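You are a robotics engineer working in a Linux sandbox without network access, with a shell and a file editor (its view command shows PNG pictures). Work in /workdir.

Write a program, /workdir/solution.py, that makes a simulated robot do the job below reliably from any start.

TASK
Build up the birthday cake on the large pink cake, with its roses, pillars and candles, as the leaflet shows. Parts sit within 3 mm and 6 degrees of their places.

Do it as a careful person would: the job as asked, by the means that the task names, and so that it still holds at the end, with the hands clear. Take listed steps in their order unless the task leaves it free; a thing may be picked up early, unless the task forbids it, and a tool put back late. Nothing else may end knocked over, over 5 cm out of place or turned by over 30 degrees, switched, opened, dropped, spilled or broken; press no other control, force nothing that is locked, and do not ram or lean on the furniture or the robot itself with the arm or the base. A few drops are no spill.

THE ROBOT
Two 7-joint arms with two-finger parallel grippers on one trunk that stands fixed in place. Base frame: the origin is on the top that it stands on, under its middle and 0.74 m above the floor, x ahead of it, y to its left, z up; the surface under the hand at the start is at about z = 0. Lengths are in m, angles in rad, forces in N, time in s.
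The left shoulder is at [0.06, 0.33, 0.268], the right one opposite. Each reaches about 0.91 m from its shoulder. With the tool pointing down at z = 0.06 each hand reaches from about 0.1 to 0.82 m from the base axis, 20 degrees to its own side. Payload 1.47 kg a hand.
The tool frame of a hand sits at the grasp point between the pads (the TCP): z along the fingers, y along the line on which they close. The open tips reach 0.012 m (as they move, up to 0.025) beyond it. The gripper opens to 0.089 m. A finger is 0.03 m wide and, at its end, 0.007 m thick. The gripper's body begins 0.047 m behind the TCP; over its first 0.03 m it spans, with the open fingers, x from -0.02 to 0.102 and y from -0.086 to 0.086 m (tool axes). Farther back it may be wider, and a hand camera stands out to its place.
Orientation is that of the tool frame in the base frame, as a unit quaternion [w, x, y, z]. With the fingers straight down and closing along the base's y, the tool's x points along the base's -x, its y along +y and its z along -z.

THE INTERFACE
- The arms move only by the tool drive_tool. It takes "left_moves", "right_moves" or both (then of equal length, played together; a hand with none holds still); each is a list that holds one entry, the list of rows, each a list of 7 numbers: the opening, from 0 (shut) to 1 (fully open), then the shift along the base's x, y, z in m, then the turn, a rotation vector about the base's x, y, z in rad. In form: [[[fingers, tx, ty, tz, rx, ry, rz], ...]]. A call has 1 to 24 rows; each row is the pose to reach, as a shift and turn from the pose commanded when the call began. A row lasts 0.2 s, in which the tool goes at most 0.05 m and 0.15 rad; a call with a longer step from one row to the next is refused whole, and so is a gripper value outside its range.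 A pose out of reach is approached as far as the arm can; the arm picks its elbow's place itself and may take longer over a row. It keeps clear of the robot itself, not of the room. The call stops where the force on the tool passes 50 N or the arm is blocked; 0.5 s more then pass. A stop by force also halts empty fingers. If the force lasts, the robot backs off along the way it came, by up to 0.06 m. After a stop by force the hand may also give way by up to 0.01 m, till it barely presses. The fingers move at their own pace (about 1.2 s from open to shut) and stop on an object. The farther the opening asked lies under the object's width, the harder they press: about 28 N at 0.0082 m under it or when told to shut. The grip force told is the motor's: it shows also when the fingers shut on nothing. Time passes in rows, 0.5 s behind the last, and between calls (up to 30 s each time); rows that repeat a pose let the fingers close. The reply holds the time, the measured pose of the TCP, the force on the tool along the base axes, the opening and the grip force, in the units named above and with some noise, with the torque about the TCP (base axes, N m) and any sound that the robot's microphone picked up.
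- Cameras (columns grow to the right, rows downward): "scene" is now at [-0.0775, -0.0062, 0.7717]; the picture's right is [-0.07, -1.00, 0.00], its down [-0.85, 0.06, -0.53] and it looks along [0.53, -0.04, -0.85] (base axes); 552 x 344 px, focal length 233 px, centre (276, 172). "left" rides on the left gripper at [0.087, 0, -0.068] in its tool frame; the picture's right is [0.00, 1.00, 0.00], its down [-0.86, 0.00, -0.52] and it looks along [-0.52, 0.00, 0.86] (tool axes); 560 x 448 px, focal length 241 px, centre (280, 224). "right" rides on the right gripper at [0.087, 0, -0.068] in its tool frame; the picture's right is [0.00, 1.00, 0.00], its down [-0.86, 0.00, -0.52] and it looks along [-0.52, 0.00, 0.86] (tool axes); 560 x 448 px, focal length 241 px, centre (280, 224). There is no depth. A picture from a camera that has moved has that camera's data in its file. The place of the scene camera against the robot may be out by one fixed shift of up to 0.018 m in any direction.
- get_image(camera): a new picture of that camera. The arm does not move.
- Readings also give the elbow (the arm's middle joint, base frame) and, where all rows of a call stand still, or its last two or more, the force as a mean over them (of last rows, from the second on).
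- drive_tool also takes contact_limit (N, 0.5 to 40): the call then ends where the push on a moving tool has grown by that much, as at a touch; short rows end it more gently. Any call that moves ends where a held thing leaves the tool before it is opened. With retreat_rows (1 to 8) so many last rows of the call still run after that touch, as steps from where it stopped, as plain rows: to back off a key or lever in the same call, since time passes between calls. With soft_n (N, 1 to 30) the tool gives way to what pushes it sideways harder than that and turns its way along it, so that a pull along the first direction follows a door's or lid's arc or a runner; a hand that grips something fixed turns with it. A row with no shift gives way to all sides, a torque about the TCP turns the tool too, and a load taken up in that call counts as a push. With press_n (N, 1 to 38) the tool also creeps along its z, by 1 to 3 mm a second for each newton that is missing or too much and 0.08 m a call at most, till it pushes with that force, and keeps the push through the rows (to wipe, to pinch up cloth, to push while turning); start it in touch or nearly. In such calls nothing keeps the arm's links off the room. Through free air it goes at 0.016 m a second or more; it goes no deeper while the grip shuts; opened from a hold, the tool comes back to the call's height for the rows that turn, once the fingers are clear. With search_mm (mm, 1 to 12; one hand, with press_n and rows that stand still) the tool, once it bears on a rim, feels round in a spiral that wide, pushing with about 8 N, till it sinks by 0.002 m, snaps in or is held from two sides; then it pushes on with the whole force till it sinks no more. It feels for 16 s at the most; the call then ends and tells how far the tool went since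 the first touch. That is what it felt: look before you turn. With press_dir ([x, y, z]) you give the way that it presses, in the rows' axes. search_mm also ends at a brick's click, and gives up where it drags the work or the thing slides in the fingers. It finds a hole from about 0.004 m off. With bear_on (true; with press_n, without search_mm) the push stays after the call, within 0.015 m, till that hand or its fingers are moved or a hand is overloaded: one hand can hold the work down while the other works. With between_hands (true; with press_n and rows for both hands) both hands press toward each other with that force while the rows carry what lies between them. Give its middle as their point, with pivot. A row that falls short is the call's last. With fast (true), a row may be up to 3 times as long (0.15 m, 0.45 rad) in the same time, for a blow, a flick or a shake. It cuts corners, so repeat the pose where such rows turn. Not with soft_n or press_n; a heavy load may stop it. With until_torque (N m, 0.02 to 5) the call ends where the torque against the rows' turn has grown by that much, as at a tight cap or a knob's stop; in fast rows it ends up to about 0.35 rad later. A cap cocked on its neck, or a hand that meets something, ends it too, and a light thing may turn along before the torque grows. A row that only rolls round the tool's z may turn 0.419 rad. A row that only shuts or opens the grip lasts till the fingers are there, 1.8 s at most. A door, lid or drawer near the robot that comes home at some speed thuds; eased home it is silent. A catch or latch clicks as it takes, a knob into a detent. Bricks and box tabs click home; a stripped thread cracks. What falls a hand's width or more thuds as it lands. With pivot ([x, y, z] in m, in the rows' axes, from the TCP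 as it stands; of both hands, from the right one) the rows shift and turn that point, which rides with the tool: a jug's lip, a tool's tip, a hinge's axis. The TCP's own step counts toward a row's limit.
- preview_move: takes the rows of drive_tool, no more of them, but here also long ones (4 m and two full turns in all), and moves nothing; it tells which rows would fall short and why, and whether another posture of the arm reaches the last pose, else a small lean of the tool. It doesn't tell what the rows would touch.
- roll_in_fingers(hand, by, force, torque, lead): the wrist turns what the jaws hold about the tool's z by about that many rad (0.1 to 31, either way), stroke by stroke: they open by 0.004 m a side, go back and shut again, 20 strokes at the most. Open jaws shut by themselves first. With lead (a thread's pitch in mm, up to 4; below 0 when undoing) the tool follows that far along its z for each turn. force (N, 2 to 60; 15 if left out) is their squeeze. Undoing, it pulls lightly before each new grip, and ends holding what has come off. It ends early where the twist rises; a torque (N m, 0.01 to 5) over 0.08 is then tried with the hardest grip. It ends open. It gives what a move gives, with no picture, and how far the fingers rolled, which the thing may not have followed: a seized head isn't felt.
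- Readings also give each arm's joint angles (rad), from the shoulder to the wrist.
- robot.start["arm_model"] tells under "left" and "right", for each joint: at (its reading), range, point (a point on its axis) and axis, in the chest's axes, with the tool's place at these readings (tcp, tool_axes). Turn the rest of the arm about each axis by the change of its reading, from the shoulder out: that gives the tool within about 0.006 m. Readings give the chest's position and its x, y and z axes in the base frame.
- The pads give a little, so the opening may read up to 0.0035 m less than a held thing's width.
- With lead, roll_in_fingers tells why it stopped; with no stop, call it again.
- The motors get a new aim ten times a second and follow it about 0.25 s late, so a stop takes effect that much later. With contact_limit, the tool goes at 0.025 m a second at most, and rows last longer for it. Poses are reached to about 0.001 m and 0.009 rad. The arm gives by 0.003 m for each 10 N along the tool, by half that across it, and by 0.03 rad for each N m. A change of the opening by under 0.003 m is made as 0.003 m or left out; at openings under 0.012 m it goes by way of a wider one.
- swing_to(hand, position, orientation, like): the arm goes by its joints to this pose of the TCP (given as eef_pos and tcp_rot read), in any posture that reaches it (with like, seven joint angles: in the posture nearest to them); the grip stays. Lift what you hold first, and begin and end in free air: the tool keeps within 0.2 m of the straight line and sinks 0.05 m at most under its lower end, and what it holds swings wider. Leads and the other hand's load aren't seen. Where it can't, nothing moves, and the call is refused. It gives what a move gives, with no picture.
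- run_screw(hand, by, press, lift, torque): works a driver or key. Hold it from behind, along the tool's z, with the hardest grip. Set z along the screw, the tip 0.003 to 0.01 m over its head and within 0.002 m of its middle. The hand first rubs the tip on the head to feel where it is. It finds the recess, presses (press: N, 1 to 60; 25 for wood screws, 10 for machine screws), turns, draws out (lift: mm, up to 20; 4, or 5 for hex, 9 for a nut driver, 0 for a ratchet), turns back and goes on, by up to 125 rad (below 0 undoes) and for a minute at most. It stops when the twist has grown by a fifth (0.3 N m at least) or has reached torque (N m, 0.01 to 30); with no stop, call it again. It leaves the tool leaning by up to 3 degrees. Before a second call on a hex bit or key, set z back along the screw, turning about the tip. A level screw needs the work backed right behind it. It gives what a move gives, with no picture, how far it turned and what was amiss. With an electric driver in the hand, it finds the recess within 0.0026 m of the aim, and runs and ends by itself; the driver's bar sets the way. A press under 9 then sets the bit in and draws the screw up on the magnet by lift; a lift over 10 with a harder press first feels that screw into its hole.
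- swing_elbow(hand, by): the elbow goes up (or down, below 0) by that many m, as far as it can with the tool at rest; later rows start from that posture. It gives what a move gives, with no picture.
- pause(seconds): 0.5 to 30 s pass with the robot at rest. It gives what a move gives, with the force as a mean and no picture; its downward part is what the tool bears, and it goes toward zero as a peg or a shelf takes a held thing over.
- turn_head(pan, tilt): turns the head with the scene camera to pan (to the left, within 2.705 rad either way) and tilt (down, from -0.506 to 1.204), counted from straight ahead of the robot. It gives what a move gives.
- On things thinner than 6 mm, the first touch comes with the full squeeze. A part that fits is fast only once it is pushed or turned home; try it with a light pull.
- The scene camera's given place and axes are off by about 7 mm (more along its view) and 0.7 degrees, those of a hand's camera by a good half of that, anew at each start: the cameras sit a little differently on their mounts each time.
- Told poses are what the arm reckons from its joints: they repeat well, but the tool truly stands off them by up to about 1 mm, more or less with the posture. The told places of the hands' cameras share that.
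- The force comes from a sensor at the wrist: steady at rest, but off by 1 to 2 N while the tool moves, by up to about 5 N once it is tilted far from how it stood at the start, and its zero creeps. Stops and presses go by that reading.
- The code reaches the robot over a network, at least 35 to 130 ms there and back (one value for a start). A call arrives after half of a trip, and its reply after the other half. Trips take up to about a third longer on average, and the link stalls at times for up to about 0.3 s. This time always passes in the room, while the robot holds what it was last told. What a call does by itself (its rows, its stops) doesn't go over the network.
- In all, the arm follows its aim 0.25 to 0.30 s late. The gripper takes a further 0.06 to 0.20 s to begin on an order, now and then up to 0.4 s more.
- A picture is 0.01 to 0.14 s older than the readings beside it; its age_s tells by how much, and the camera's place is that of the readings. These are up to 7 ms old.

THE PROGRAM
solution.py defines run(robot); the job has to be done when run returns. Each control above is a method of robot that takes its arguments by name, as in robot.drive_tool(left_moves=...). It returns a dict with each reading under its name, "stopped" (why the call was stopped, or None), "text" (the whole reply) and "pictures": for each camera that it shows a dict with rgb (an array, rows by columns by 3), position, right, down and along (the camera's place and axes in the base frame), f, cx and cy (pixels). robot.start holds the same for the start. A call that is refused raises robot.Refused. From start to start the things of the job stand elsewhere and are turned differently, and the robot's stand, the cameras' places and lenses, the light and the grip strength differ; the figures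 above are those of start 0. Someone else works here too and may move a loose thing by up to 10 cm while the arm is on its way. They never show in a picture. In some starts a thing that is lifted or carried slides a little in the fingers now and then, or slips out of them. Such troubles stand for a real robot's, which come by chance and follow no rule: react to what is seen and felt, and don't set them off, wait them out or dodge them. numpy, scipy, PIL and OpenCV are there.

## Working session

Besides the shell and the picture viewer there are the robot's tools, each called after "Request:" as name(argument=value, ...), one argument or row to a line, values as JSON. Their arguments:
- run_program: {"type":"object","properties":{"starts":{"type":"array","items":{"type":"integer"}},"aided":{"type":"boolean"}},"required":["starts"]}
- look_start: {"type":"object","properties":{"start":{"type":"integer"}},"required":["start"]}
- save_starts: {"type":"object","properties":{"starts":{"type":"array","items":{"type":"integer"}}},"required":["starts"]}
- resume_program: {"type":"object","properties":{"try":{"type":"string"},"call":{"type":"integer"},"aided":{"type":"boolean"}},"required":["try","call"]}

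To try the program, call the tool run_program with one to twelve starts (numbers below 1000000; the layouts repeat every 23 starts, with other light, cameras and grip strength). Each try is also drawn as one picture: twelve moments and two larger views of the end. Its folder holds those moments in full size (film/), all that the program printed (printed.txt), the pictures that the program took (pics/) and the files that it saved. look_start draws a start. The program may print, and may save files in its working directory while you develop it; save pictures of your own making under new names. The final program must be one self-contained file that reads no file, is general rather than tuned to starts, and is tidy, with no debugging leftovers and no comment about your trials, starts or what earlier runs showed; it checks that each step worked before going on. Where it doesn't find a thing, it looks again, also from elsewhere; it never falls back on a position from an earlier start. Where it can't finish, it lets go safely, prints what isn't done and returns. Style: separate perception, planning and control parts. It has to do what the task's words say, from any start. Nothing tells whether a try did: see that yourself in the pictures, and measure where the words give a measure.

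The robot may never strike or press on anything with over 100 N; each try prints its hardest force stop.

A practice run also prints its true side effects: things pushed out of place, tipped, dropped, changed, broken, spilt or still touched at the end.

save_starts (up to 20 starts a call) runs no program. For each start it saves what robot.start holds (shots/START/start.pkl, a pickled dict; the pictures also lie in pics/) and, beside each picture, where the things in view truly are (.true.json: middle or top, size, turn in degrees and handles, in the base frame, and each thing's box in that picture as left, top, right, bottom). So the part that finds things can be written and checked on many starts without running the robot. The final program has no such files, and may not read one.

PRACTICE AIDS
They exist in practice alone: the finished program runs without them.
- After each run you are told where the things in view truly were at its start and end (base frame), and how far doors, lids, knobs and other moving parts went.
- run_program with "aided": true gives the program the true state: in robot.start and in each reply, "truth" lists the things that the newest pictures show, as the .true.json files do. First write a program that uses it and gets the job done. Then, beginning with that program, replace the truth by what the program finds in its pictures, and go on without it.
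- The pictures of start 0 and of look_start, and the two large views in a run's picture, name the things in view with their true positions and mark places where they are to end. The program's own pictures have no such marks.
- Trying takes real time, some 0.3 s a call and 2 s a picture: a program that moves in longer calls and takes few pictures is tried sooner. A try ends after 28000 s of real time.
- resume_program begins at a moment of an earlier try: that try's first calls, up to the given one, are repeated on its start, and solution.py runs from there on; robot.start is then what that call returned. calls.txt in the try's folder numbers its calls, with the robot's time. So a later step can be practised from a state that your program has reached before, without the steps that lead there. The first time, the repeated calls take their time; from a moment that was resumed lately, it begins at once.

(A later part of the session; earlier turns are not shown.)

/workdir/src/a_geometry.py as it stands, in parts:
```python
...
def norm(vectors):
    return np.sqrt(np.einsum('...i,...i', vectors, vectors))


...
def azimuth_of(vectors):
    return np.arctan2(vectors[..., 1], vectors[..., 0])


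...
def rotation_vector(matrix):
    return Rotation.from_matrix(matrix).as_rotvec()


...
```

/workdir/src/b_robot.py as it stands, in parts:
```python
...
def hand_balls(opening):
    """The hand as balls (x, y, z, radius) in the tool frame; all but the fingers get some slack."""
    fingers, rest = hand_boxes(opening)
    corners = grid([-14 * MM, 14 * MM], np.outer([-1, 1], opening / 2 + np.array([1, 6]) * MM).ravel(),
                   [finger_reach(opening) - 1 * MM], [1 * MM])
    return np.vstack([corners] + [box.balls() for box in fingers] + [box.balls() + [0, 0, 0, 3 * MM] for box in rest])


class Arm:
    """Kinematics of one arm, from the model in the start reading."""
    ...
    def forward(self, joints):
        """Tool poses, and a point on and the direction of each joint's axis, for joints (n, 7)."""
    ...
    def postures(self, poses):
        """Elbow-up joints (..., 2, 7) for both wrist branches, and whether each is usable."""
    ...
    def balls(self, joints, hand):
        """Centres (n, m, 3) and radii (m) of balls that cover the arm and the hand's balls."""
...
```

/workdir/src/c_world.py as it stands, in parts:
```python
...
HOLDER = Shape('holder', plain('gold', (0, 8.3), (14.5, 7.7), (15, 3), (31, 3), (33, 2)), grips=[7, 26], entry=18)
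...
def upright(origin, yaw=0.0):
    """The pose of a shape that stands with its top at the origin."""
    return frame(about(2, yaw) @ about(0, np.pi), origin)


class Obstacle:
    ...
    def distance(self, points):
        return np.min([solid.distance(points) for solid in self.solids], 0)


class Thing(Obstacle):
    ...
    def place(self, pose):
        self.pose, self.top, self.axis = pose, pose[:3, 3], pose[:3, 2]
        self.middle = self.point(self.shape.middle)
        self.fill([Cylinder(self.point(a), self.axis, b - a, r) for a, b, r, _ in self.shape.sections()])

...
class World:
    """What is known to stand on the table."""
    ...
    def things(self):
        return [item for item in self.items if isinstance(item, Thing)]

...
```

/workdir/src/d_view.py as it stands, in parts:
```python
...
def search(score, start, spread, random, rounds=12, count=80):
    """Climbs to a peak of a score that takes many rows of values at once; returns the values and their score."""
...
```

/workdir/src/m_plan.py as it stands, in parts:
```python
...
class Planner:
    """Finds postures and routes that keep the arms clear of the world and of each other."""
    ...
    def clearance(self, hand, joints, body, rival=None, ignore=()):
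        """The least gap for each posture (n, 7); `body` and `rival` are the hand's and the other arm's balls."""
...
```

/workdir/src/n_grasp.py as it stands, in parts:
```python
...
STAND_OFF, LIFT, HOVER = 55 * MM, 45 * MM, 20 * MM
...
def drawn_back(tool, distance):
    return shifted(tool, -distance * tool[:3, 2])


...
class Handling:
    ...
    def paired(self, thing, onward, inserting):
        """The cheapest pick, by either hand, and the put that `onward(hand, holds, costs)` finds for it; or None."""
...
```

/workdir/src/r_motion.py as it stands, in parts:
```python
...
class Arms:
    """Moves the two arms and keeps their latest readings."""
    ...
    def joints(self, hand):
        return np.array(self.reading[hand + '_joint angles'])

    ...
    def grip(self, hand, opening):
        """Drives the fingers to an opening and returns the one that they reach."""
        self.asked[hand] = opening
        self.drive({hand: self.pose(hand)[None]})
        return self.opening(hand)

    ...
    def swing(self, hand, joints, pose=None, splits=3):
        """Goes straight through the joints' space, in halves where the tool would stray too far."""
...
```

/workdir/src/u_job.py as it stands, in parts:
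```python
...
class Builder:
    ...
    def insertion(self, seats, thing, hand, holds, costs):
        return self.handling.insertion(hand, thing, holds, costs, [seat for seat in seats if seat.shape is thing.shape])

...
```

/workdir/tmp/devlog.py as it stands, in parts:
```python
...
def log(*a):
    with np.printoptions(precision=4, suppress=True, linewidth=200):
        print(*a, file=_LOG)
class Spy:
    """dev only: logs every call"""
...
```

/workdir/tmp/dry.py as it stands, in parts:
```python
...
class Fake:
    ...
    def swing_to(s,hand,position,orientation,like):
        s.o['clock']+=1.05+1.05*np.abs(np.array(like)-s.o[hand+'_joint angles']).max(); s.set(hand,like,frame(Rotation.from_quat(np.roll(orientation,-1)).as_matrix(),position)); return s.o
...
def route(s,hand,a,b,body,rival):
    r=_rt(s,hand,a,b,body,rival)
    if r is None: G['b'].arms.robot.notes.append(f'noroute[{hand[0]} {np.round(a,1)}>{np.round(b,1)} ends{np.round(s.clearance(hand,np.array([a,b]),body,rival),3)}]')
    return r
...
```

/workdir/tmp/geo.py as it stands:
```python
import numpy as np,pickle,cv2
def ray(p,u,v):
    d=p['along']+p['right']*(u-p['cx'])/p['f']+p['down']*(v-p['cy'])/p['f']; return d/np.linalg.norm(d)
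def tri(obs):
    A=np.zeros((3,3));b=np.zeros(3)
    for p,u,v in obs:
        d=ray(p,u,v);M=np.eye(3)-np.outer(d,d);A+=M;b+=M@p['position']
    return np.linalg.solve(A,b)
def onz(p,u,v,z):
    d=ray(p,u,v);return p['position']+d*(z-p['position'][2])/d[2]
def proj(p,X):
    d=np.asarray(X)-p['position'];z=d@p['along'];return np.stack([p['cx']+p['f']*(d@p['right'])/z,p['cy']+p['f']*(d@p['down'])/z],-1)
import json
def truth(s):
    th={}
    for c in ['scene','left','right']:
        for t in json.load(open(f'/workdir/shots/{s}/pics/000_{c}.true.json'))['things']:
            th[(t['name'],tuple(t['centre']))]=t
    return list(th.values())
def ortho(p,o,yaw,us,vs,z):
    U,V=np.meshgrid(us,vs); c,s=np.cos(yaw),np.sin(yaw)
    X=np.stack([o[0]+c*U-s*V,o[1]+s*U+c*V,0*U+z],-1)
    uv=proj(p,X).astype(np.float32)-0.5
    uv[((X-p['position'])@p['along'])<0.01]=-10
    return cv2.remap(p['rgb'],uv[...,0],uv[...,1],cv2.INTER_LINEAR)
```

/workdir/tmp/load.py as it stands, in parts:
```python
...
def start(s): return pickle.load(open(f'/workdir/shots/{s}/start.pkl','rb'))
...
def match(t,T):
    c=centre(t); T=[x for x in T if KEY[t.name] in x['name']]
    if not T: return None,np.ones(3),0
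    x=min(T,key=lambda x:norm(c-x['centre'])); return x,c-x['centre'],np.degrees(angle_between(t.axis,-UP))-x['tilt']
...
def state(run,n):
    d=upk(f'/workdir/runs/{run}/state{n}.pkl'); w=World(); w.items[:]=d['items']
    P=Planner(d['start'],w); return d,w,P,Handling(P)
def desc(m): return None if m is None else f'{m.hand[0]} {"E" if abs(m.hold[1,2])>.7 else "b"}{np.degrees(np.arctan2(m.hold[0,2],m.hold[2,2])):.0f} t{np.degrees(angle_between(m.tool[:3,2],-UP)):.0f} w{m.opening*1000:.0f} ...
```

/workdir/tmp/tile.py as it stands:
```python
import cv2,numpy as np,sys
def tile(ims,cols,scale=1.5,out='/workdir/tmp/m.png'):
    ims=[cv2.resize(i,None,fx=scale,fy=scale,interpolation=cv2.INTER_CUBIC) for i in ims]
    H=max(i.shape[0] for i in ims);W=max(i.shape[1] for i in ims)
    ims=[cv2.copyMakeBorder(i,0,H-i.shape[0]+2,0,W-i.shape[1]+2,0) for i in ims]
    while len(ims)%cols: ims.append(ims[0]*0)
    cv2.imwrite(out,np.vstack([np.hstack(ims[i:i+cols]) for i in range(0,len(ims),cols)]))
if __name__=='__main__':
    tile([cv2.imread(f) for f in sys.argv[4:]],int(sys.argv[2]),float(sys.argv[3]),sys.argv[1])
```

```bash
cd /workdir && grep -E '^   #(502|506|509|510|511|512) ' runs/022_start23/log.txt | cut -c1-520; grep -E '^\s*(502|509|510|511|512)\b' runs/022_start23/calls.txt | cut -c1-500; cat runs/022_start23/printed.txt | tail -5 | cut -c1-300; cat src/b_robot.py
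```

```text
   #502 swing_to rt=1935 cpu=1.0 t=786.0  left err=[ 0.4  0.5 -0.8] dq=0.03 p=[0.5791, 0.1702, 0.0632] F=[0.0, 0.0, 0.6] w=0.086 q=[-0.11, 0.61, 0.03, 2.09, -1.53, -0.6, -0.39]
   #506 swing_to rt=1944 cpu=0.0 t=791.7  right err=[-0.3  0.3  0.6] dq=0.03 p=[0.588, 0.0788, 0.1415] F=[0.7, 0.6, 1.5] w=0.0716 q=[0.51, 0.69, -0.03, 1.42, 0.75, 1.04, 1.62]
   #509 drive_tool rt=1951 cpu=1.3 t=796.0  left n=1 d=[0. 0. 0.] p=[0.579, 0.1699, 0.0635] F=[-0.23, 0.12, 0.61] w=0.0308 q=[-0.11, 0.61, 0.03, 2.09, -1.53, -0.6, -0.39]
   #510 swing_to rt=1955 cpu=0.6 t=799.0  right err=[ 0.4  1.1 -0.2] dq=0.04 p=[0.4751, -0.1537, 0.4198] F=[0.1, 0.3, 0.4] w=0.0716 q=[0.44, -0.04, -0.04, 1.54, -0.0, 1.65, 1.0]
   #511 swing_to rt=1959 cpu=0.1 t=800.6  left err=[ 10.5 -25.2 -36.2] dq=1.84 p=[0.5858, 0.0429, 0.0758] F=[0.4, 0.0, 0.9] w=0.0308 q=[0.05, 0.6, 0.19, 2.06, -1.27, -0.36, -0.2] STOPPED stopped (left hand): the force on the tool passed its limit at 50 N (the readings are from after the stop); the commanded pose is now the measured one {'stops so far': '1, the hardest at 50 N'}
   #512 swing_to rt=1963 cpu=0.2 t=803.6  left err=[0.4 0.  0.2] dq=0.02 p=[0.2818, 0.3833, 0.0999] F=[0.4, -0.3, -0.2] w=0.0308 q=[-0.01, -0.03, 0.02, 2.52, -0.25, 1.32, -1.69] {'stops so far': '1, the hardest at 50 N'}
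502 786.0 s swing_to
509 796.0 s drive_tool
510 799.0 s swing_to
511 800.6 s swing_to
512 803.6 s swing_to
[]
# ======================================================================================
# Models: the robot
# ======================================================================================

HANDS = ('left', 'right')
OTHER = {'left': 'right', 'right': 'left'}
WIDEST = 89 * MM
PAD_HALF_WIDTH, PAD_LENGTH = 15 * MM, 38 * MM
MOUNT = frame(np.array([[0, 1, 0], [-0.8558, 0, -0.5173], [-0.5173, 0, 0.8558]]).T, (0.087, 0, -0.068))
HEAD_POST = [Cylinder(np.zeros(3), UP, 0.2, 0.06), Box(frame(origin=(0.02, 0, 0.13)), (0.09, 0.035, 0.07)),
             Cylinder(np.array([-0.05, 0, 0.15]), UP, 0.75, 0.075)]


def finger_reach(opening):
    """How far the finger tips stand beyond the tool's origin; they swing on 55 mm links."""
    sideways = 35.5 * MM - (WIDEST - opening) / 2
    return np.sqrt((55 * MM) ** 2 - sideways ** 2) - 30 * MM


def hand_boxes(opening):
    """The hand in the tool frame, as two lists of boxes: the fingers and the rest."""
    gap, tip = opening / 2 / MM, finger_reach(opening) / MM
    knuckle = np.array([46, -44]) + np.array([32, -21]) * opening / WIDEST

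    def block(centre, half, axes=np.eye(3)):
        return Box(frame(axes, np.array(centre) * MM), np.array(half) * MM)

    def link(side, a, b, half_x, half_y):
        ends = [np.array([0, side * y, z]) * MM for y, z in (a, b)]
        return Box.between(*ends, half_x * MM, half_y * MM)

    fingers, rest = [], []
    for side in (-1, 1):
        fingers += [block((0, side * (gap + 3.5), tip - 19), (15, 3.5, 19)),
                    block((0, side * (gap + 8.5), tip - 27), (9, 4.5, 18))]
        rest += [link(side, (gap + 10, tip - 47), (20, -68), 15, 7),
                 link(side, (gap + 13, tip - 45), knuckle, 9, 9),
                 link(side, knuckle, (35, -85), 9, 9),
                 block((0, side * 47, -165), (10, 10, 10))]
    rest += [block((-15, 0, -53), (6, 50, 6)), block((25, 0, -53), (6, 50, 6)),
             block((4.5, 0, -66), (27, 51, 19)), block((0, 0, -112), (37, 50, 37)),
             block((-44, 0, -100), (14, 17, 20)), block((0, 0, -225), (40, 40, 78)),
             block((95, 0, -82), (16, 16, 16), MOUNT[:3, :3]),
             Box.between(np.array([85, 0, -92]) * MM, np.array([38, 0, -124]) * MM, 7 * MM, 7 * MM)]
    return fingers, rest


@functools.lru_cache(64)
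def hand_balls(opening):
    """The hand as balls (x, y, z, radius) in the tool frame; all but the fingers get some slack."""
    fingers, rest = hand_boxes(opening)
    corners = grid([-14 * MM, 14 * MM], np.outer([-1, 1], opening / 2 + np.array([1, 6]) * MM).ravel(),
                   [finger_reach(opening) - 1 * MM], [1 * MM])
    return np.vstack([corners] + [box.balls() for box in fingers] + [box.balls() + [0, 0, 0, 3 * MM] for box in rest])


class Arm:
    """Kinematics of one arm, from the model in the start reading."""

    LIMIT_MARGIN = np.array([0.3, 0.15, 0.3, 0.15, 0.35, 0.12, 0.4])
    COLUMN = [(0, 0.11), (0.08, 0.07), (0.14, 0.07), (0.2, 0.07), (0.26, 0.075)]
    UPPER_ARM = [(0, 82), (0.17, 82), (0.35, 82), (0.35, 40), (0.35, 0), (0.6, 0)]
    BALL_RADII = np.array([56, 56, 56, 56, 56, 60, 60, 60, 60, 60, 85, 70, 62, 62, 70, 58, 58, 58]) * MM

    def __init__(self, start, hand):
        model = start['arm_model'][hand]
        chest = frame(np.array(start['chest axes']).T, start['chest position'])
        self.low, self.high = np.array(model['range']).T
        self.points = transform(chest, np.array(model['point']))
        self.axes = unit(np.array(model['axis']) @ chest[:3, :3].T)
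        tool_axes = rotation(rotation_vector(np.array(model['tool_axes']).T))
        self.tool = chest @ frame(tool_axes, model['tcp'])
        self.tool, self.points, self.axes = (x[0] for x in self.forward(-np.array([model['at']])))
        self.shoulder = self.points[1]
        self.column = np.array([[*(self.shoulder - UP * drop), radius] for drop, radius in self.COLUMN])
        self.signs = np.sign(self.axes[range(7), [2, 1, 2, 1, 2, 1, 2]])

    def forward(self, joints):
        """Tool poses, and a point on and the direction of each joint's axis, for joints (n, 7)."""
        turns = rotation(joints[:, :, None] * self.axes)
        axes, shift = np.tile(np.eye(3), (len(joints), 1, 1)), np.zeros((len(joints), 3))
        points, directions = [], []
        for j in range(7):
            points.append(axes @ self.points[j] + shift)
            directions.append(axes @ self.axes[j])
            axes = axes @ turns[:, j]
            shift = points[-1] - axes @ self.points[j]
        return frame(axes, shift) @ self.tool, np.stack(points, 1), np.stack(directions, 1)

    def postures(self, poses):
        """Elbow-up joints (..., 2, 7) for both wrist branches, and whether each is usable."""
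        upper, fore, wrist = np.diff(self.points[[1, 3, 4, 6]], axis=0)
        motion = (poses @ inverse(self.tool))[..., None, :, :]
        turned = motion[..., :3, :3]
        flange = turned @ self.points[6] + motion[..., :3, 3] - self.shoulder
        branch = np.array([1.0, -1.0])
        centre = (flange - turned[..., 2] * wrist[2]) * np.ones((2, 1))
        for _ in range(9):
            span, swivel = norm(centre), azimuth_of(centre)
            slope = np.arctan2(norm(centre[..., :2]), centre[..., 2])
            spread = (upper @ upper - fore @ fore) / span
            cosines = (span + spread) / 2 / norm(upper), (span - spread) / 2 / norm(fore)
            lean = slope - np.arccos(np.clip(cosines[0], -1, 1)) - np.arctan2(upper[0], upper[2])
            bend = slope + np.arccos(np.clip(cosines[1], -1, 1)) - np.arctan2(fore[0], fore[2])
            forearm = about(2, swivel) @ about(1, bend)
            rest = np.swapaxes(forearm, -1, -2) @ turned
            twist = np.arctan2(branch * rest[..., 1, 2], branch * rest[..., 0, 2])
            nod = branch * np.arccos(np.clip(rest[..., 2, 2], -1, 1))
            previous, centre = centre, flange - forearm @ about(2, twist) @ about(1, nod) @ wrist
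        roll = np.arctan2(branch * rest[..., 2, 1], -branch * rest[..., 2, 0])
        joints = np.stack([swivel, lean, 0 * lean, bend - lean, twist, nod, roll], -1) * self.signs
        usable = (norm(centre - previous) < 2 * MM) & (np.maximum(*np.abs(cosines)) < 0.992)
        within = (joints > self.low + self.LIMIT_MARGIN) & (joints < self.high - self.LIMIT_MARGIN)
        return joints, usable & within.all(-1)

    def balls(self, joints, hand):
        """Centres (n, m, 3) and radii (m) of balls that cover the arm and the hand's balls."""
        tools, points, axes = self.forward(joints)
        shoulder, upper_end, elbow, wrist, flange = (points[:, j] for j in (1, 2, 3, 4, 6))
        along = axes[:, 4] * np.sign(np.sum(axes[:, 4] * (wrist - elbow), -1))[:, None]
        inward, across = (-np.sign(self.shoulder[1]) * self.signs[j] * axes[:, j] for j in (1, 3))
        centres = [shoulder + (upper_end - shoulder) * share + inward * aside * MM for share, aside in self.UPPER_ARM]
        centres += [(centres[-1] + elbow + across * 0.05) / 2] + [elbow + across * aside for aside in (-0.05, 0, 0.05)]
        centres += [wrist - along * back for back in (0.33, 0.26, 0.19, 0.12, 0.05)]
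        centres += [wrist - axes[:, 5] * 0.04, wrist + axes[:, 5] * 0.04, (2 * wrist + flange) / 3]
        centres = np.concatenate([np.stack(centres, 1), transform(tools, hand[:, :3])], 1)
        return centres, np.r_[self.BALL_RADII, hand[:, 3]]

    def solids(self, joints, tool, opening):
        """The arm and its hand as solids, to tell what they hide."""
        centres, radii = self.balls(joints[None], np.zeros((0, 4)))
        balls = np.vstack([self.column, np.c_[centres[0], radii]])
        return [Ball(ball[:3], ball[3]) for ball in balls] + [box.moved(tool) for box in sum(hand_boxes(opening), [])]
```

```bash
cd /workdir && cat tmp/devlog.py | head -70; cat > tmp/t66.py <<'EOF'
exec(open('/workdir/tmp/load.py').read())
d,w,P,H=state('022_start23',501)
A=P.arms['left']; print(A.signs, A.low, A.high)
q0=np.array([-0.11, 0.61, 0.03, 2.09, -1.53, -0.6, -0.39]); qs=np.array([0.05, 0.6, 0.19, 2.06, -1.27, -0.36, -0.2])
print(A.forward(np.array([q0,qs]))[0][:,:3,3])
for yaw in range(0,360,30):
    J,u=A.postures(upright(np.array([0.5753,0.068,0.112]),np.radians(yaw)))
    for j in J[u]:
        if abs(np.abs(j-qs).max()-1.84)<0.3:
            T=A.forward(np.linspace(q0,j,12))[0][:,:3,3]
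            print(yaw,np.round(j,2),'dq',np.abs(j-qs).max().round(2),'minz',T[:,2].min().round(3),'stray',norm(T-np.linspace(T[0],T[-1],12)).max().round(3),'clear',P.clearance('left',np.linspace(q0,j,30),hand_balls(0.031)).min().round(3))
b=hand_balls(0.031)
for it in w.items:
    c,r=A.balls(qs[None],b); print(it.name,(it.distance(c[0])-r).min().round(3),end='; ') if (it.distance(c[0])-r).min()<0.03 else 0
EOF
OMP_NUM_THREADS=1 python tmp/t66.py
```

```text
import pickle, time
_LOG = open('log.txt', 'a', buffering=1)
def log(*a):
    with np.printoptions(precision=4, suppress=True, linewidth=200):
        print(*a, file=_LOG)
class Spy:
    """dev only: logs every call"""
    def __init__(s, robot):
        s.r = robot; s.start = robot.start; s.Refused = robot.Refused; s.n = 0; s.t0 = time.time(); s.truth = None; s.cpu = time.process_time()
    def __getattr__(s, name):
        f = getattr(s.r, name)
        def call(**kw):
            s.n += 1; cpu = time.process_time() - s.cpu
            try: o = f(**kw)
            except s.Refused as e:
                log(f'#{s.n}', name, 'REFUSED', e); s.n -= 1; raise
            s.cpu = time.process_time()
            s.truth = o.get('truth', s.truth)
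            hs = [h for h in HANDS if kw.get('hand') == h or h + '_moves' in kw]
            txt = f'   #{s.n} {name} rt={time.time()-s.t0:.0f} cpu={cpu:.1f} t={o.get("clock")} ' + ' '.join(f'{k}={v}' for k, v in kw.items() if k not in ('left_moves','right_moves','position','orientation','like','hand'))
            for h in hs:
                if name == 'drive_tool': txt += f' {h} n={len(kw[h+"_moves"][0])} d={np.round(np.array(kw[h+"_moves"][0][-1][1:4])*1000,1)}'
                if name == 'swing_to': txt += f' {h} err={np.round((np.array(o[h+"_eef_pos"])-kw["position"])*1000,1)} dq={np.abs(np.array(o[h+"_joint angles"])-kw["like"]).max():.2f}'
                txt += f' p={o[h+"_eef_pos"]} F={o.get(h+"_mean force",o[h+"_force"])} w={o[h+"_opening"]} q={np.round(o[h+"_joint angles"],2).tolist()}'
            if o.get('stopped'): txt += ' STOPPED ' + str(o['stopped'])
            odd = {k: v for k, v in o.items() if not k.startswith(('left_','right_','chest','head','truth','text','pictures','clock','stopped','arm_model')) and 'allow' not in k}
            if odd: txt += ' ' + str(odd)
            log(txt); return o
        return call
[-1.  1. -1.  1. -1.  1. -1.] [-3.0543 -2.0246 -3.0543 -0.0524 -3.0543 -1.6581 -3.0543] [3.0543 2.0595 3.0543 3.1591 3.0543 3.1067 3.0543]
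[[0.5794 0.1684 0.0635]
 [0.5864 0.0431 0.0755]]
60 [ 0.47  0.48 -0.    1.74  0.    0.92  1.52] dq 1.72 minz 0.063 stray 0.134 clear 0.026
210 [ 0.47  0.48 -0.    1.74 -0.    0.92 -2.15] dq 1.95 minz 0.063 stray 0.134 clear -0.021
board 0.03; large cake -0.005; small cake -0.002; holder 0.012; red rose 0.028; yellow rose 0.017; pillar 0.029; plate 0.02; 
```

```bash
cd /workdir && cat >> tmp/t66.py <<'EOF'
print()
j=np.array([0.47,0.48,0,1.74,0,0.92,1.64]); Q=np.linspace(q0,j,11); T=A.forward(Q)[0]; Ts=A.forward(qs[None])[0][0]
for q,t in zip(Q,T): print(np.round(q,2),np.round(t[:3,3],3),np.round(t[:3,2],2),np.round(P.clearance('left',q[None],b),3))
print(np.round(Ts[:3,3],3),np.round(Ts[:3,2],2))
EOF
OMP_NUM_THREADS=1 python tmp/t66.py | tail -13; python - <<'EOF'
import re,glob,numpy as np
# swings: how often is the reached posture far from the asked
for f in sorted(glob.glob('/workdir/runs/022_start*/log.txt')):
    D=[];prev={}
    for l in open(f):
        m=re.match(r'   #(\d+) swing_to.* t=([\d.]+) +(left|right) err=\[(.*?)\] dq=([\d.]+).* q=(\[.*?\])',l)
        if m and float(m.group(5))>0.35: D.append(f'{m.group(1)}:{m.group(5)}(q3={eval(m.group(6))[2]},q6={eval(m.group(6))[5]})')
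    print(f.split('/')[-2][9:],len(D),' '.join(D)[:300])
EOF
```

```text
board 0.03; large cake -0.005; small cake -0.002; holder 0.012; red rose 0.028; yellow rose 0.017; pillar 0.029; plate 0.02; 
[-0.11  0.61  0.03  2.09 -1.53 -0.6  -0.39] [0.579 0.168 0.063] [ 0.42 -0.54 -0.73] [0.028]
[-0.05  0.6   0.03  2.05 -1.38 -0.45 -0.19] [0.622 0.172 0.066] [ 0.51 -0.42 -0.75] [0.03]
[ 0.01  0.58  0.02  2.02 -1.22 -0.3   0.02] [0.655 0.176 0.072] [ 0.57 -0.3  -0.77] [0.03]
[ 0.06  0.57  0.02  1.98 -1.07 -0.14  0.22] [0.68 0.18 0.08] [ 0.59 -0.18 -0.79] [0.03]
[ 0.12  0.56  0.02  1.95 -0.92  0.01  0.42] [0.693 0.182 0.087] [ 0.58 -0.08 -0.81] [0.03]
[ 0.18  0.54  0.02  1.92 -0.76  0.16  0.62] [0.697 0.179 0.092] [ 0.54  0.   -0.84] [0.03]
[ 0.24  0.53  0.01  1.88 -0.61  0.31  0.83] [0.69  0.171 0.096] [ 0.48  0.06 -0.88] [0.03]
[ 0.3   0.52  0.01  1.84 -0.46  0.46  1.03] [0.674 0.157 0.099] [ 0.38  0.08 -0.92] [0.03]
[ 0.35  0.51  0.01  1.81 -0.31  0.62  1.23] [0.649 0.134 0.101] [ 0.27  0.08 -0.96] [0.03]
[ 0.41  0.49  0.    1.78 -0.15  0.77  1.44] [0.616 0.105 0.105] [ 0.14  0.05 -0.99] [0.03]
[0.47 0.48 0.   1.74 0.   0.92 1.64] [0.575 0.068 0.112] [ 0. -0. -1.] [0.025]
[0.586 0.043 0.076] [ 0.44 -0.52 -0.74]
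23 1 511:1.84(q3=0.19,q6=-0.36)
24 0 
25 1 602:0.48(q3=0.48,q6=1.3)
26 0 
29 0 
30 0 
32 2 50:0.37(q3=-0.37,q6=1.35) 489:0.91(q3=0.92,q6=-1.0)
34 0 
35 0 
36 0 
39 1 50:0.42(q3=-0.41,q6=1.24)
41 0 
```

```bash
cd /workdir && cat tmp/build.sh tmp/r1.py && cat > tmp/e10.py <<'EOF'
def run(robot):
    robot = Spy(robot)
    w = World(); del w.items[1:]
    P = Planner(robot.start, w); arms = Arms(robot, P); A = P.arms['left']
    def sw(hand, q, pose=None):
        try: arms.swing(hand, np.array(q), pose, 0)
        except Setback as e: log('EXC', e)
    def ik(hand, q, p):
        T = P.arms[hand].forward(np.array([q]))[0][0]; T[:3, 3] = p
        J, u = P.arms[hand].postures(T); return J[np.abs(J - q).max(1).argmin()], T
    sw('right', [0.44, -0.04, -0.04, 1.54, -0.0, 1.65, 1.0])
    q0 = np.array([-0.11, 0.61, 0.03, 2.09, -1.53, -0.6, -0.39]); g = np.array([0.47, 0.48, 0, 1.74, 0, 0.92, 1.64])
    arms.grip('left', 0.0308)
    for dz in (0.15, 0.0):
        sw('left', *ik('left', q0, [0.579, 0.17, 0.28]))
        sw('left', *ik('left', q0, [0.579, 0.17, 0.0635 + dz]))
        j, T = ik('left', g, [0.5753, 0.068, 0.112 + dz]); T[:3, :3] = upright(np.zeros(3), azimuth_of(T[:3, 0]))[:3, :3]
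        log('goal', j)
        sw('left', j, T)
        sw('left', *ik('left', g, [0.5753, 0.068, 0.3]))
EOF
bash tmp/build.sh tmp/devlog.py tmp/e10.py
```

```text
#!/bin/bash
# usage: build.sh [extra files]  -> solution.py
cd /workdir; cat src/[a-x]_*.py "$@" > solution.py; python3 -m py_compile solution.py && wc -l solution.py
def run(robot):
    b=begin(robot,globals().get('RESUME'))
    try: b.build()
    except Exception: log(traceback.format_exc()); print(traceback.format_exc()[-300:])
    save_state(b,'end'); b.finish(); print(b.undone()); log('* NOTE','DONE' if not b.undone() else 'UNDONE')
2827 solution.py
```

Request:
run_program(
  starts=[23],
  aided=true,
)

```text
start 23: the program ran to its end; ended at 29 s after 10 calls; force stops 0; side effects: none; picture: runs/023_start23/film.png
truly, at the start (base frame, m): large pink cake middle [0.456, -0.016, 0.049], turned 134.0 degrees; spiked cake pillar middle [0.681, -0.339, 0.021], turned 29.0 degrees; spiked cake pillar middle [0.679, -0.394, 0.036], turned 171.0 degrees; spiked cake pillar middle [0.6, -0.216, 0.021], turned -135.0 degrees; spiked cake pillar middle [0.489, -0.196, 0.021], turned -62.0 degrees; red sugar rose middle [0.602, 0.039, 0.029], turned -90.0 degrees; yellow sugar rose middle [0.756, -0.119, 0.029], turned -81.0 degrees; red sugar rose middle [0.691, -0.298, 0.029], turned -112.0 degrees; yellow sugar rose middle [0.753, -0.299, 0.029], turned -87.0 degrees; red sugar rose middle [0.42, -0.187, 0.029], turned -119.0 degrees; yellow sugar rose middle [0.82, -0.173, 0.019], turned 124.0 degrees; separator plate middle [0.662, -0.074, 0.03], turned 43.0 degrees; small white cake middle [0.213, 0.153, 0.066], turned 134.0 degrees; gold candle holder middle [0.575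, 0.068, 0.027], turned 122.0 degrees; blue twist candle middle [0.392, 0.219, 0.039], turned 134.0 degrees; gold candle holder middle [0.264, -0.017, 0.027], turned -87.0 degrees
truly, at the end (base frame, m): large pink cake middle [0.456, -0.016, 0.049], turned 134.0 degrees; spiked cake pillar middle [0.681, -0.339, 0.021], turned 29.0 degrees; spiked cake pillar middle [0.679, -0.394, 0.036], turned 171.0 degrees; spiked cake pillar middle [0.6, -0.216, 0.021], turned -135.0 degrees; spiked cake pillar middle [0.489, -0.196, 0.021], turned -62.0 degrees; red sugar rose middle [0.602, 0.039, 0.029], turned -90.0 degrees; yellow sugar rose middle [0.756, -0.119, 0.029], turned -81.0 degrees; red sugar rose middle [0.691, -0.298, 0.029], turned -112.0 degrees; yellow sugar rose middle [0.753, -0.299, 0.029], turned -87.0 degrees; red sugar rose middle [0.42, -0.187, 0.029], turned -119.0 degrees; yellow sugar rose middle [0.82, -0.173, 0.019], turned 124.0 degrees; separator plate middle [0.662, -0.074, 0.03], turned 43.0 degrees; small white cake middle [0.213, 0.153, 0.066], turned 134.0 degrees; gold candle holder middle [0.575, 0.068, 0.027], turned 122.0 degrees; blue twist candle middle [0.392, 0.219, 0.039], turned 134.0 degrees; gold candle holder middle [0.264, -0.017, 0.027], turned -87.0 degrees
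```

```bash
cd /workdir && cut -c1-260 runs/023_start23/log.txt; python - <<'EOF'
import re
for l in open('/workdir/runs/022_start23/log.txt'):
    m=re.match(r'   #(\d+)',l)
    if m and 496<=int(m.group(1))<=512 and 'get_image' not in l: print(l.strip()[:230])
EOF
```

```text
   #1 swing_to rt=5 cpu=0.0 t=4.7  right err=[ 0.  -0.1  0.1] dq=0.08 p=[0.4755, -0.1547, 0.4172] F=[0.2, 0.1, 0.1] w=0.0887 q=[0.52, -0.04, -0.12, 1.54, -0.01, 1.65, 1.0]
   #2 drive_tool rt=7 cpu=0.0 t=6.3  left n=1 d=[0. 0. 0.] p=[0.4153, 0.2043, 0.2818] F=[0.05, -0.02, -0.1] w=0.0311 q=[1.12, -0.44, -0.65, 2.22, -0.28, 1.3, -2.55]
   #3 swing_to rt=12 cpu=0.0 t=10.8  left err=[ 0.   0.5 -0.4] dq=0.04 p=[0.579, 0.1705, 0.2796] F=[-0.3, 0.2, 0.6] w=0.0311 q=[0.0, 0.3, -0.04, 1.69, -2.29, -0.86, 0.66]
   #4 swing_to rt=13 cpu=0.0 t=11.9  left err=[ 0.3  0.4 -0.3] dq=0.01 p=[0.5793, 0.1704, 0.2132] F=[-0.1, 0.2, 0.7] w=0.0311 q=[-0.06, 0.35, 0.01, 1.85, -2.14, -0.73, 0.42]
goal [ 0.4702  0.3542 -0.      1.4849  0.0001  1.3007  1.6411]
   #5 swing_to rt=18 cpu=0.0 t=15.6  left err=[-0.2 -0.5  0.3] dq=0.06 p=[0.5751, 0.0675, 0.2623] F=[0.2, -0.1, 0.2] w=0.0311 q=[0.42, 0.36, 0.06, 1.48, -0.02, 1.31, 1.66]
   #6 swing_to rt=19 cpu=0.0 t=16.6  left err=[ 0.1 -0.1  0.2] dq=0.06 p=[0.5754, 0.0679, 0.3002] F=[-0.5, -0.2, 0.4] w=0.0311 q=[0.43, 0.36, 0.06, 1.37, -0.02, 1.41, 1.65]
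   #7 swing_to rt=25 cpu=0.0 t=21.9  left err=[0.2 0.3 0.1] dq=0.04 p=[0.5792, 0.1703, 0.2801] F=[-0.1, 0.3, 0.3] w=0.0311 q=[0.0, 0.29, -0.04, 1.7, -2.29, -0.85, 0.66]
   #8 swing_to rt=28 cpu=0.0 t=23.9  left err=[ 0.   0.1 -0.1] dq=0.01 p=[0.579, 0.1701, 0.0634] F=[-0.2, 0.0, 0.4] w=0.0311 q=[-0.1, 0.61, 0.01, 2.09, -1.52, -0.62, -0.4]
goal [ 0.4702  0.48   -0.      1.7393  0.0001  0.9205  1.6411]
   #9 swing_to rt=31 cpu=0.0 t=27.1  left err=[ 0.2 -0.2  0. ] dq=0.01 p=[0.5755, 0.0678, 0.112] F=[-0.1, 0.1, 0.1] w=0.0311 q=[0.47, 0.48, -0.0, 1.73, 0.0, 0.93, 1.64]
   #10 swing_to rt=33 cpu=0.0 t=28.5  left err=[ 0.3 -0.3  0. ] dq=0.01 p=[0.5756, 0.0677, 0.3] F=[0.0, -0.2, -0.2] w=0.0311 q=[0.47, 0.36, -0.0, 1.37, 0.0, 1.41, 1.64]
#496 swing_to rt=1923 cpu=0.2 t=778.4  right err=[0.1 0.3 0.1] dq=0.08 p=[0.4344, -0.0285, 0.3143] F=[1.0, 0.0, 1.5] w=0.0716 q=[0.5, -0.13, -0.07, 2.06, 0.66, 1.16, 1.19]
#497 pause rt=1924 cpu=0.0 t=779.5 seconds=0.5
#499 swing_to rt=1928 cpu=0.2 t=781.6  left err=[ 0.4 -0.1 -0.9] dq=0.06 p=[0.429, 0.0978, 0.2119] F=[-0.2, 0.3, 0.4] w=0.086 q=[0.01, 0.0, 0.06, 2.41, -1.88, -0.7, 0.71]
#500 pause rt=1929 cpu=0.0 t=782.7 seconds=0.5
#502 swing_to rt=1935 cpu=1.0 t=786.0  left err=[ 0.4  0.5 -0.8] dq=0.03 p=[0.5791, 0.1702, 0.0632] F=[0.0, 0.0, 0.6] w=0.086 q=[-0.11, 0.61, 0.03, 2.09, -1.53, -0.6, -0.39]
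#503 pause rt=1937 cpu=0.0 t=787.1 seconds=0.5
#505 swing_to rt=1941 cpu=0.3 t=789.5  right err=[ 0.2  0.3 -0.4] dq=0.01 p=[0.5219, 0.0286, 0.3173] F=[1.0, 0.0, 1.6] w=0.0716 q=[0.5, 0.16, -0.05, 1.74, 0.7, 1.09, 1.4]
#506 swing_to rt=1944 cpu=0.0 t=791.7  right err=[-0.3  0.3  0.6] dq=0.03 p=[0.588, 0.0788, 0.1415] F=[0.7, 0.6, 1.5] w=0.0716 q=[0.51, 0.69, -0.03, 1.42, 0.75, 1.04, 1.62]
#507 pause rt=1945 cpu=0.0 t=792.9 seconds=0.5
#509 drive_tool rt=1951 cpu=1.3 t=796.0  left n=1 d=[0. 0. 0.] p=[0.579, 0.1699, 0.0635] F=[-0.23, 0.12, 0.61] w=0.0308 q=[-0.11, 0.61, 0.03, 2.09, -1.53, -0.6, -0.39]
#510 swing_to rt=1955 cpu=0.6 t=799.0  right err=[ 0.4  1.1 -0.2] dq=0.04 p=[0.4751, -0.1537, 0.4198] F=[0.1, 0.3, 0.4] w=0.0716 q=[0.44, -0.04, -0.04, 1.54, -0.0, 1.65, 1.0]
#511 swing_to rt=1959 cpu=0.1 t=800.6  left err=[ 10.5 -25.2 -36.2] dq=1.84 p=[0.5858, 0.0429, 0.0758] F=[0.4, 0.0, 0.9] w=0.0308 q=[0.05, 0.6, 0.19, 2.06, -1.27, -0.36, -0.2] STOPPED stopped (left hand): the force on the tool pas
#512 swing_to rt=1963 cpu=0.2 t=803.6  left err=[0.4 0.  0.2] dq=0.02 p=[0.2818, 0.3833, 0.0999] F=[0.4, -0.3, -0.2] w=0.0308 q=[-0.01, -0.03, 0.02, 2.52, -0.25, 1.32, -1.69] {'stops so far': '1, the hardest at 50 N'}
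```

```bash
cd /workdir && cat > tmp/e10.py <<'EOF'
def run(robot):
    robot = Spy(robot)
    log(robot.start['text'][:1500])
    T = upright(np.array([0.5753, 0.068, 0.112]), np.radians(53.1))
    g = np.array([0.47, 0.48, 0, 1.74, 0, 0.92, 1.64])
    o = robot.swing_to(hand='left', position=T[:3, 3].tolist(), orientation=np.roll(Rotation.from_matrix(T[:3, :3]).as_quat(), 1).tolist(), like=g.tolist())
    log(o['text'][:1500])
EOF
cat > tmp/t67.py <<'EOF'
exec(open('/workdir/tmp/load.py').read())
d,w,P,H=state('022_start23',501); A=P.arms['left']
for y in (53.1,66.9): print(A.postures(upright(np.array([0.5753,0.068,0.112]),np.radians(y)))[0][0])
EOF
python tmp/t67.py; bash tmp/build.sh tmp/devlog.py tmp/e10.py
```

```text
[ 0.4703  0.4811 -0.      1.7373  0.      0.9231  1.3974]
[ 0.4702  0.4811 -0.      1.7372 -0.      0.9231  1.6382]
2814 solution.py
```

```bash
cd /workdir && sed -i 's/np.radians(53.1)/np.radians(66.9)/' tmp/e10.py && bash tmp/build.sh tmp/devlog.py tmp/e10.py
```

```text
2814 solution.py
```

Request:
resume_program(
  try="022_start23",
  call=510,
  aided=false,
)

```text
start 23: the program ran to its end; ended at 800 s after 1 calls; force stops 0; side effects: none; picture: runs/024_start23/film.png
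truly, at the start (base frame, m): large pink cake middle [0.456, -0.016, 0.049], turned 134.0 degrees; spiked cake pillar middle [0.681, -0.339, 0.021], turned 29.0 degrees; spiked cake pillar middle [0.679, -0.394, 0.036], turned 171.0 degrees; spiked cake pillar middle [0.6, -0.216, 0.021], turned -135.0 degrees; spiked cake pillar middle [0.489, -0.196, 0.021], turned -62.0 degrees; red sugar rose middle [0.602, 0.039, 0.029], turned -90.0 degrees; yellow sugar rose middle [0.756, -0.119, 0.029], turned -81.0 degrees; red sugar rose middle [0.691, -0.298, 0.029], turned -112.0 degrees; yellow sugar rose middle [0.753, -0.299, 0.029], turned -87.0 degrees; red sugar rose middle [0.42, -0.187, 0.029], turned -119.0 degrees; yellow sugar rose middle [0.82, -0.173, 0.019], turned 124.0 degrees; separator plate middle [0.662, -0.074, 0.03], turned 43.0 degrees; small white cake middle [0.213, 0.153, 0.066], turned 134.0 degrees; gold candle holder middle [0.575, 0.068, 0.027], turned 122.0 degrees; blue twist candle middle [0.392, 0.219, 0.039], turned 134.0 degrees; gold candle holder middle [0.264, -0.017, 0.027], turned -87.0 degrees
truly, at the end (base frame, m): large pink cake middle [0.456, -0.016, 0.049], turned 134.0 degrees; spiked cake pillar middle [0.455, -0.056, 0.101], turned -84.0 degrees; spiked cake pillar middle [0.457, 0.024, 0.101], turned -9.0 degrees; spiked cake pillar middle [0.496, -0.017, 0.101], turned -114.0 degrees; red sugar rose middle [0.529, 0.002, 0.086], turned -143.0 degrees; yellow sugar rose middle [0.478, 0.056, 0.086], turned -21.0 degrees; red sugar rose middle [0.405, 0.038, 0.086], turned 149.0 degrees; yellow sugar rose middle [0.384, -0.034, 0.086], turned 128.0 degrees; red sugar rose middle [0.435, -0.089, 0.086], turned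 -18.0 degrees; yellow sugar rose middle [0.508, -0.07, 0.086], turned 88.0 degrees; separator plate middle [0.457, -0.016, 0.148], turned -137.0 degrees; small white cake middle [0.457, -0.016, 0.17], turned 133.0 degrees; gold candle holder middle [0.575, 0.068, 0.027], turned 122.0 degrees; blue twist candle middle [0.392, 0.219, 0.039], turned 134.0 degrees; gold candle holder middle [0.264, -0.017, 0.027], turned -87.0 degrees; blue twist candle middle [0.357, 0.255, 0.039], turned 134.0 degrees
```

```bash
cd /workdir; cut -c1-300 runs/024_start23/log.txt | grep -vE '^(right|chest|head|left_(wrist|finger|elbow))' | head -40
```

```text
clock: 796.4
left_eef_pos: [0.5788, 0.1693, 0.0637]
left_tcp_rot: [0.027, -0.516, 0.774, -0.367]
left_force: [0.1, 0.3, 0.5]
left_opening: 0.0308
left_joint angles: [-0.106, 0.607, 0.024, 2.091, -1.536, -0.602, -0.379]
   #1 swing_to rt=5 cpu=0.0 t=799.5  left err=[-0.1 -0.6 -0.2] dq=0.01 p=[0.5752, 0.0674, 0.1118] F=[0.3, 0.2, 0.3] w=0.0308 q=[0.48, 0.48, -0.01, 1.73, 0.0, 0.93, 1.64]
clock: 799.5
left_eef_pos: [0.5752, 0.0674, 0.1118]
left_tcp_rot: [-0.002, 0.834, 0.551, 0.0]
left_force: [0.3, 0.2, 0.3]
left_opening: 0.0308
left_joint angles: [0.48, 0.483, -0.009, 1.733, 0.003, 0.929, 1.637]
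```

```bash
cd /workdir && cat > tmp/e10.py <<'EOF'
def run(robot):
    robot = Spy(robot)
    T = upright(np.array([0.5753, 0.068, 0.112]), np.radians(66.9) - 1.64 - 2.04)
    g = np.array([0.47, 0.48, 0, 1.74, 0, 0.92, -2.04])
    o = robot.swing_to(hand='left', position=T[:3, 3].tolist(), orientation=np.roll(Rotation.from_matrix(T[:3, :3]).as_quat(), 1).tolist(), like=g.tolist())
    log(o['text'][:1500])
EOF
cat > tmp/t67.py <<'EOF'
exec(open('/workdir/tmp/load.py').read())
d,w,P,H=state('022_start23',501); A=P.arms['left']
print(A.postures(upright(np.array([0.5753,0.068,0.112]),np.radians(66.9)-1.64-2.04))[0][0])
q0=np.array([-0.106, 0.607, 0.024, 2.091, -1.536, -0.602, -0.379])
print(np.round(P.clearance('left',np.linspace(q0,[0.47, 0.48, 0, 1.74, 0, 0.92, -2.04],12),hand_balls(0.031)),3))
t=[t for t in w.things() if t.shape is HOLDER and norm(t.top[:2]-[0.575,0.068])<.02][0]
t.place(upright(np.array([0.5753,0.068,0.043])))
seats=d['seats'][4] if 'seats' in d else None
r=H.paired(t,lambda hand,holds,costs:H.insertion(hand,t,holds,costs,seats),True)
print(desc(r[0]),np.round(r[0].joints,2),drawn_back(r[0].tool,STAND_OFF)[:3,3])
print(P.route('left',q0,r[0].joints[-1],hand_balls(0.031),None))
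EOF
python tmp/t67.py; bash tmp/build.sh tmp/devlog.py tmp/e10.py
```

```text
[ 0.4701  0.4809 -0.      1.7374 -0.0001  0.9233 -2.0418]
[ 0.028  0.03   0.03   0.03   0.03   0.03   0.03   0.03   0.03   0.03   0.015 -0.022]
2813 solution.py
Traceback (most recent call last):
  File "/workdir/tmp/t67.py", line 9, in <module>
    r=H.paired(t,lambda hand,holds,costs:H.insertion(hand,t,holds,costs,seats),True)
  File "<string>", line 1701, in paired
  File "/workdir/tmp/t67.py", line 9, in <lambda>
    r=H.paired(t,lambda hand,holds,costs:H.insertion(hand,t,holds,costs,seats),True)
                                         ~~~~~~~~~~~^^^^^^^^^^^^^^^^^^^^^^^^^^
  File "<string>", line 1590, in insertion
TypeError: 'NoneType' object is not iterable
```

```bash
cd /workdir && cat > tmp/e10.py <<'EOF'
def run(robot):
    robot = Spy(robot); R = np.random.default_rng(1)
    s = robot.start; p0, r0, q0 = s['left_eef_pos'], s['left_tcp_rot'], s['left_joint angles']
    A = Arm(pickle.loads(START), 'left')
    for i in range(30):
        T = upright(np.array([0.5753, 0.068, 0.112]) + R.normal(0, 0.0002, 3), np.radians(66.9 + R.normal(0, 0.4)))
        g = A.postures(T)[0][0]
        o = robot.swing_to(hand='left', position=T[:3, 3].tolist(), orientation=np.roll(Rotation.from_matrix(T[:3, :3]).as_quat(), 1).tolist(), like=g.tolist())
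        if o['stopped']: log(o['text'][:1500]); return
        robot.swing_to(hand='left', position=p0, orientation=r0, like=q0)
EOF
python - <<'EOF'
exec(open('/workdir/tmp/load.py').read())
d,w,P,H=state('022_start23',501); s={k:d['start'][k] for k in ('arm_model','chest axes','chest position')}
open('/workdir/tmp/e10.py','a').write('START='+repr(pickle.dumps(s))+'\n')
A=P.arms['left']; T=A.forward(np.array([[-0.106, 0.607, 0.024, 2.091, -1.536, -0.602, -0.379],[0.05, 0.6, 0.19, 2.06, -1.27, -0.36, -0.2]]))[0]
print(rotation_vector(T[1,:3,:3]@T[0,:3,:3].T))
EOF
bash tmp/build.sh tmp/devlog.py tmp/e10.py
```

```text
[-0.0735  0.1101  0.1809]
2818 solution.py
```

Request:
resume_program(
  try="022_start23",
  call=510,
  aided=false,
)

```text
start 23: the program ran to its end; ended at 997 s after 60 calls; force stops 0; side effects: none; picture: runs/025_start23/film.png
truly, at the start (base frame, m): large pink cake middle [0.456, -0.016, 0.049], turned 134.0 degrees; spiked cake pillar middle [0.681, -0.339, 0.021], turned 29.0 degrees; spiked cake pillar middle [0.679, -0.394, 0.036], turned 171.0 degrees; spiked cake pillar middle [0.6, -0.216, 0.021], turned -135.0 degrees; spiked cake pillar middle [0.489, -0.196, 0.021], turned -62.0 degrees; red sugar rose middle [0.602, 0.039, 0.029], turned -90.0 degrees; yellow sugar rose middle [0.756, -0.119, 0.029], turned -81.0 degrees; red sugar rose middle [0.691, -0.298, 0.029], turned -112.0 degrees; yellow sugar rose middle [0.753, -0.299, 0.029], turned -87.0 degrees; red sugar rose middle [0.42, -0.187, 0.029], turned -119.0 degrees; yellow sugar rose middle [0.82, -0.173, 0.019], turned 124.0 degrees; separator plate middle [0.662, -0.074, 0.03], turned 43.0 degrees; small white cake middle [0.213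, 0.153, 0.066], turned 134.0 degrees; gold candle holder middle [0.575, 0.068, 0.027], turned 122.0 degrees; blue twist candle middle [0.392, 0.219, 0.039], turned 134.0 degrees; gold candle holder middle [0.264, -0.017, 0.027], turned -87.0 degrees
truly, at the end (base frame, m): large pink cake middle [0.456, -0.018, 0.049], turned 133.0 degrees; red sugar rose middle [0.529, -0.002, 0.086], turned -144.0 degrees; red sugar rose middle [0.434, -0.09, 0.086], turned -19.0 degrees; yellow sugar rose middle [0.507, -0.073, 0.086], turned 88.0 degrees; small white cake middle [0.457, -0.019, 0.17], turned 140.0 degrees; gold candle holder middle [0.587, 0.053, 0.017], turned 35.0 degrees; blue twist candle middle [0.392, 0.219, 0.039], turned 134.0 degrees; gold candle holder middle [0.264, -0.017, 0.027], turned -87.0 degrees; blue twist candle middle [0.357, 0.255, 0.039], turned 134.0 degrees; slate grey cake board middle [0.456, -0.016, 0.023], turned 134.0 degrees
```

```bash
cd /workdir; python - <<'EOF'
import re
p=796.4
for l in open('/workdir/runs/025_start23/log.txt'):
    m=re.search(r' t=([\d.]+).*err=(\[.*?\]) dq=([\d.]+)',l)
    if m:
        t=float(m.group(1)); print('%.1f/%s'%(t-p,m.group(3)),end=' '); p=t
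EOF
```

```text
3.3/0.01 3.1/0.02 3.2/0.01 3.1/0.01 3.1/0.00 3.2/0.02 3.2/0.02 4.3/0.01 3.2/0.00 3.1/0.02 3.3/0.01 3.3/0.01 3.4/0.01 4.0/0.01 3.2/0.00 3.3/0.00 3.1/0.04 3.2/0.02 3.1/0.02 3.2/0.02 3.7/0.02 3.4/0.01 3.3/0.00 3.1/0.01 3.3/0.01 3.1/0.00 3.3/0.01 4.3/0.00 3.3/0.01 3.3/0.01 3.3/0.01 3.3/0.01 3.9/0.00 3.4/0.01 3.1/0.01 3.2/0.02 3.2/0.00 3.2/0.01 3.1/0.01 3.5/0.02 3.9/0.03 3.3/0.01 3.6/0.01 3.1/0.02 3.2/0.02 3.1/0.02 3.5/0.00 3.2/0.01 3.2/0.03 3.4/0.00 3.3/0.01 3.3/0.01 3.1/0.01 3.4/0.01 3.2/0.02 3.4/0.01 4.2/0.04 3.0/0.01 3.5/0.01 3.2/0.01 
```

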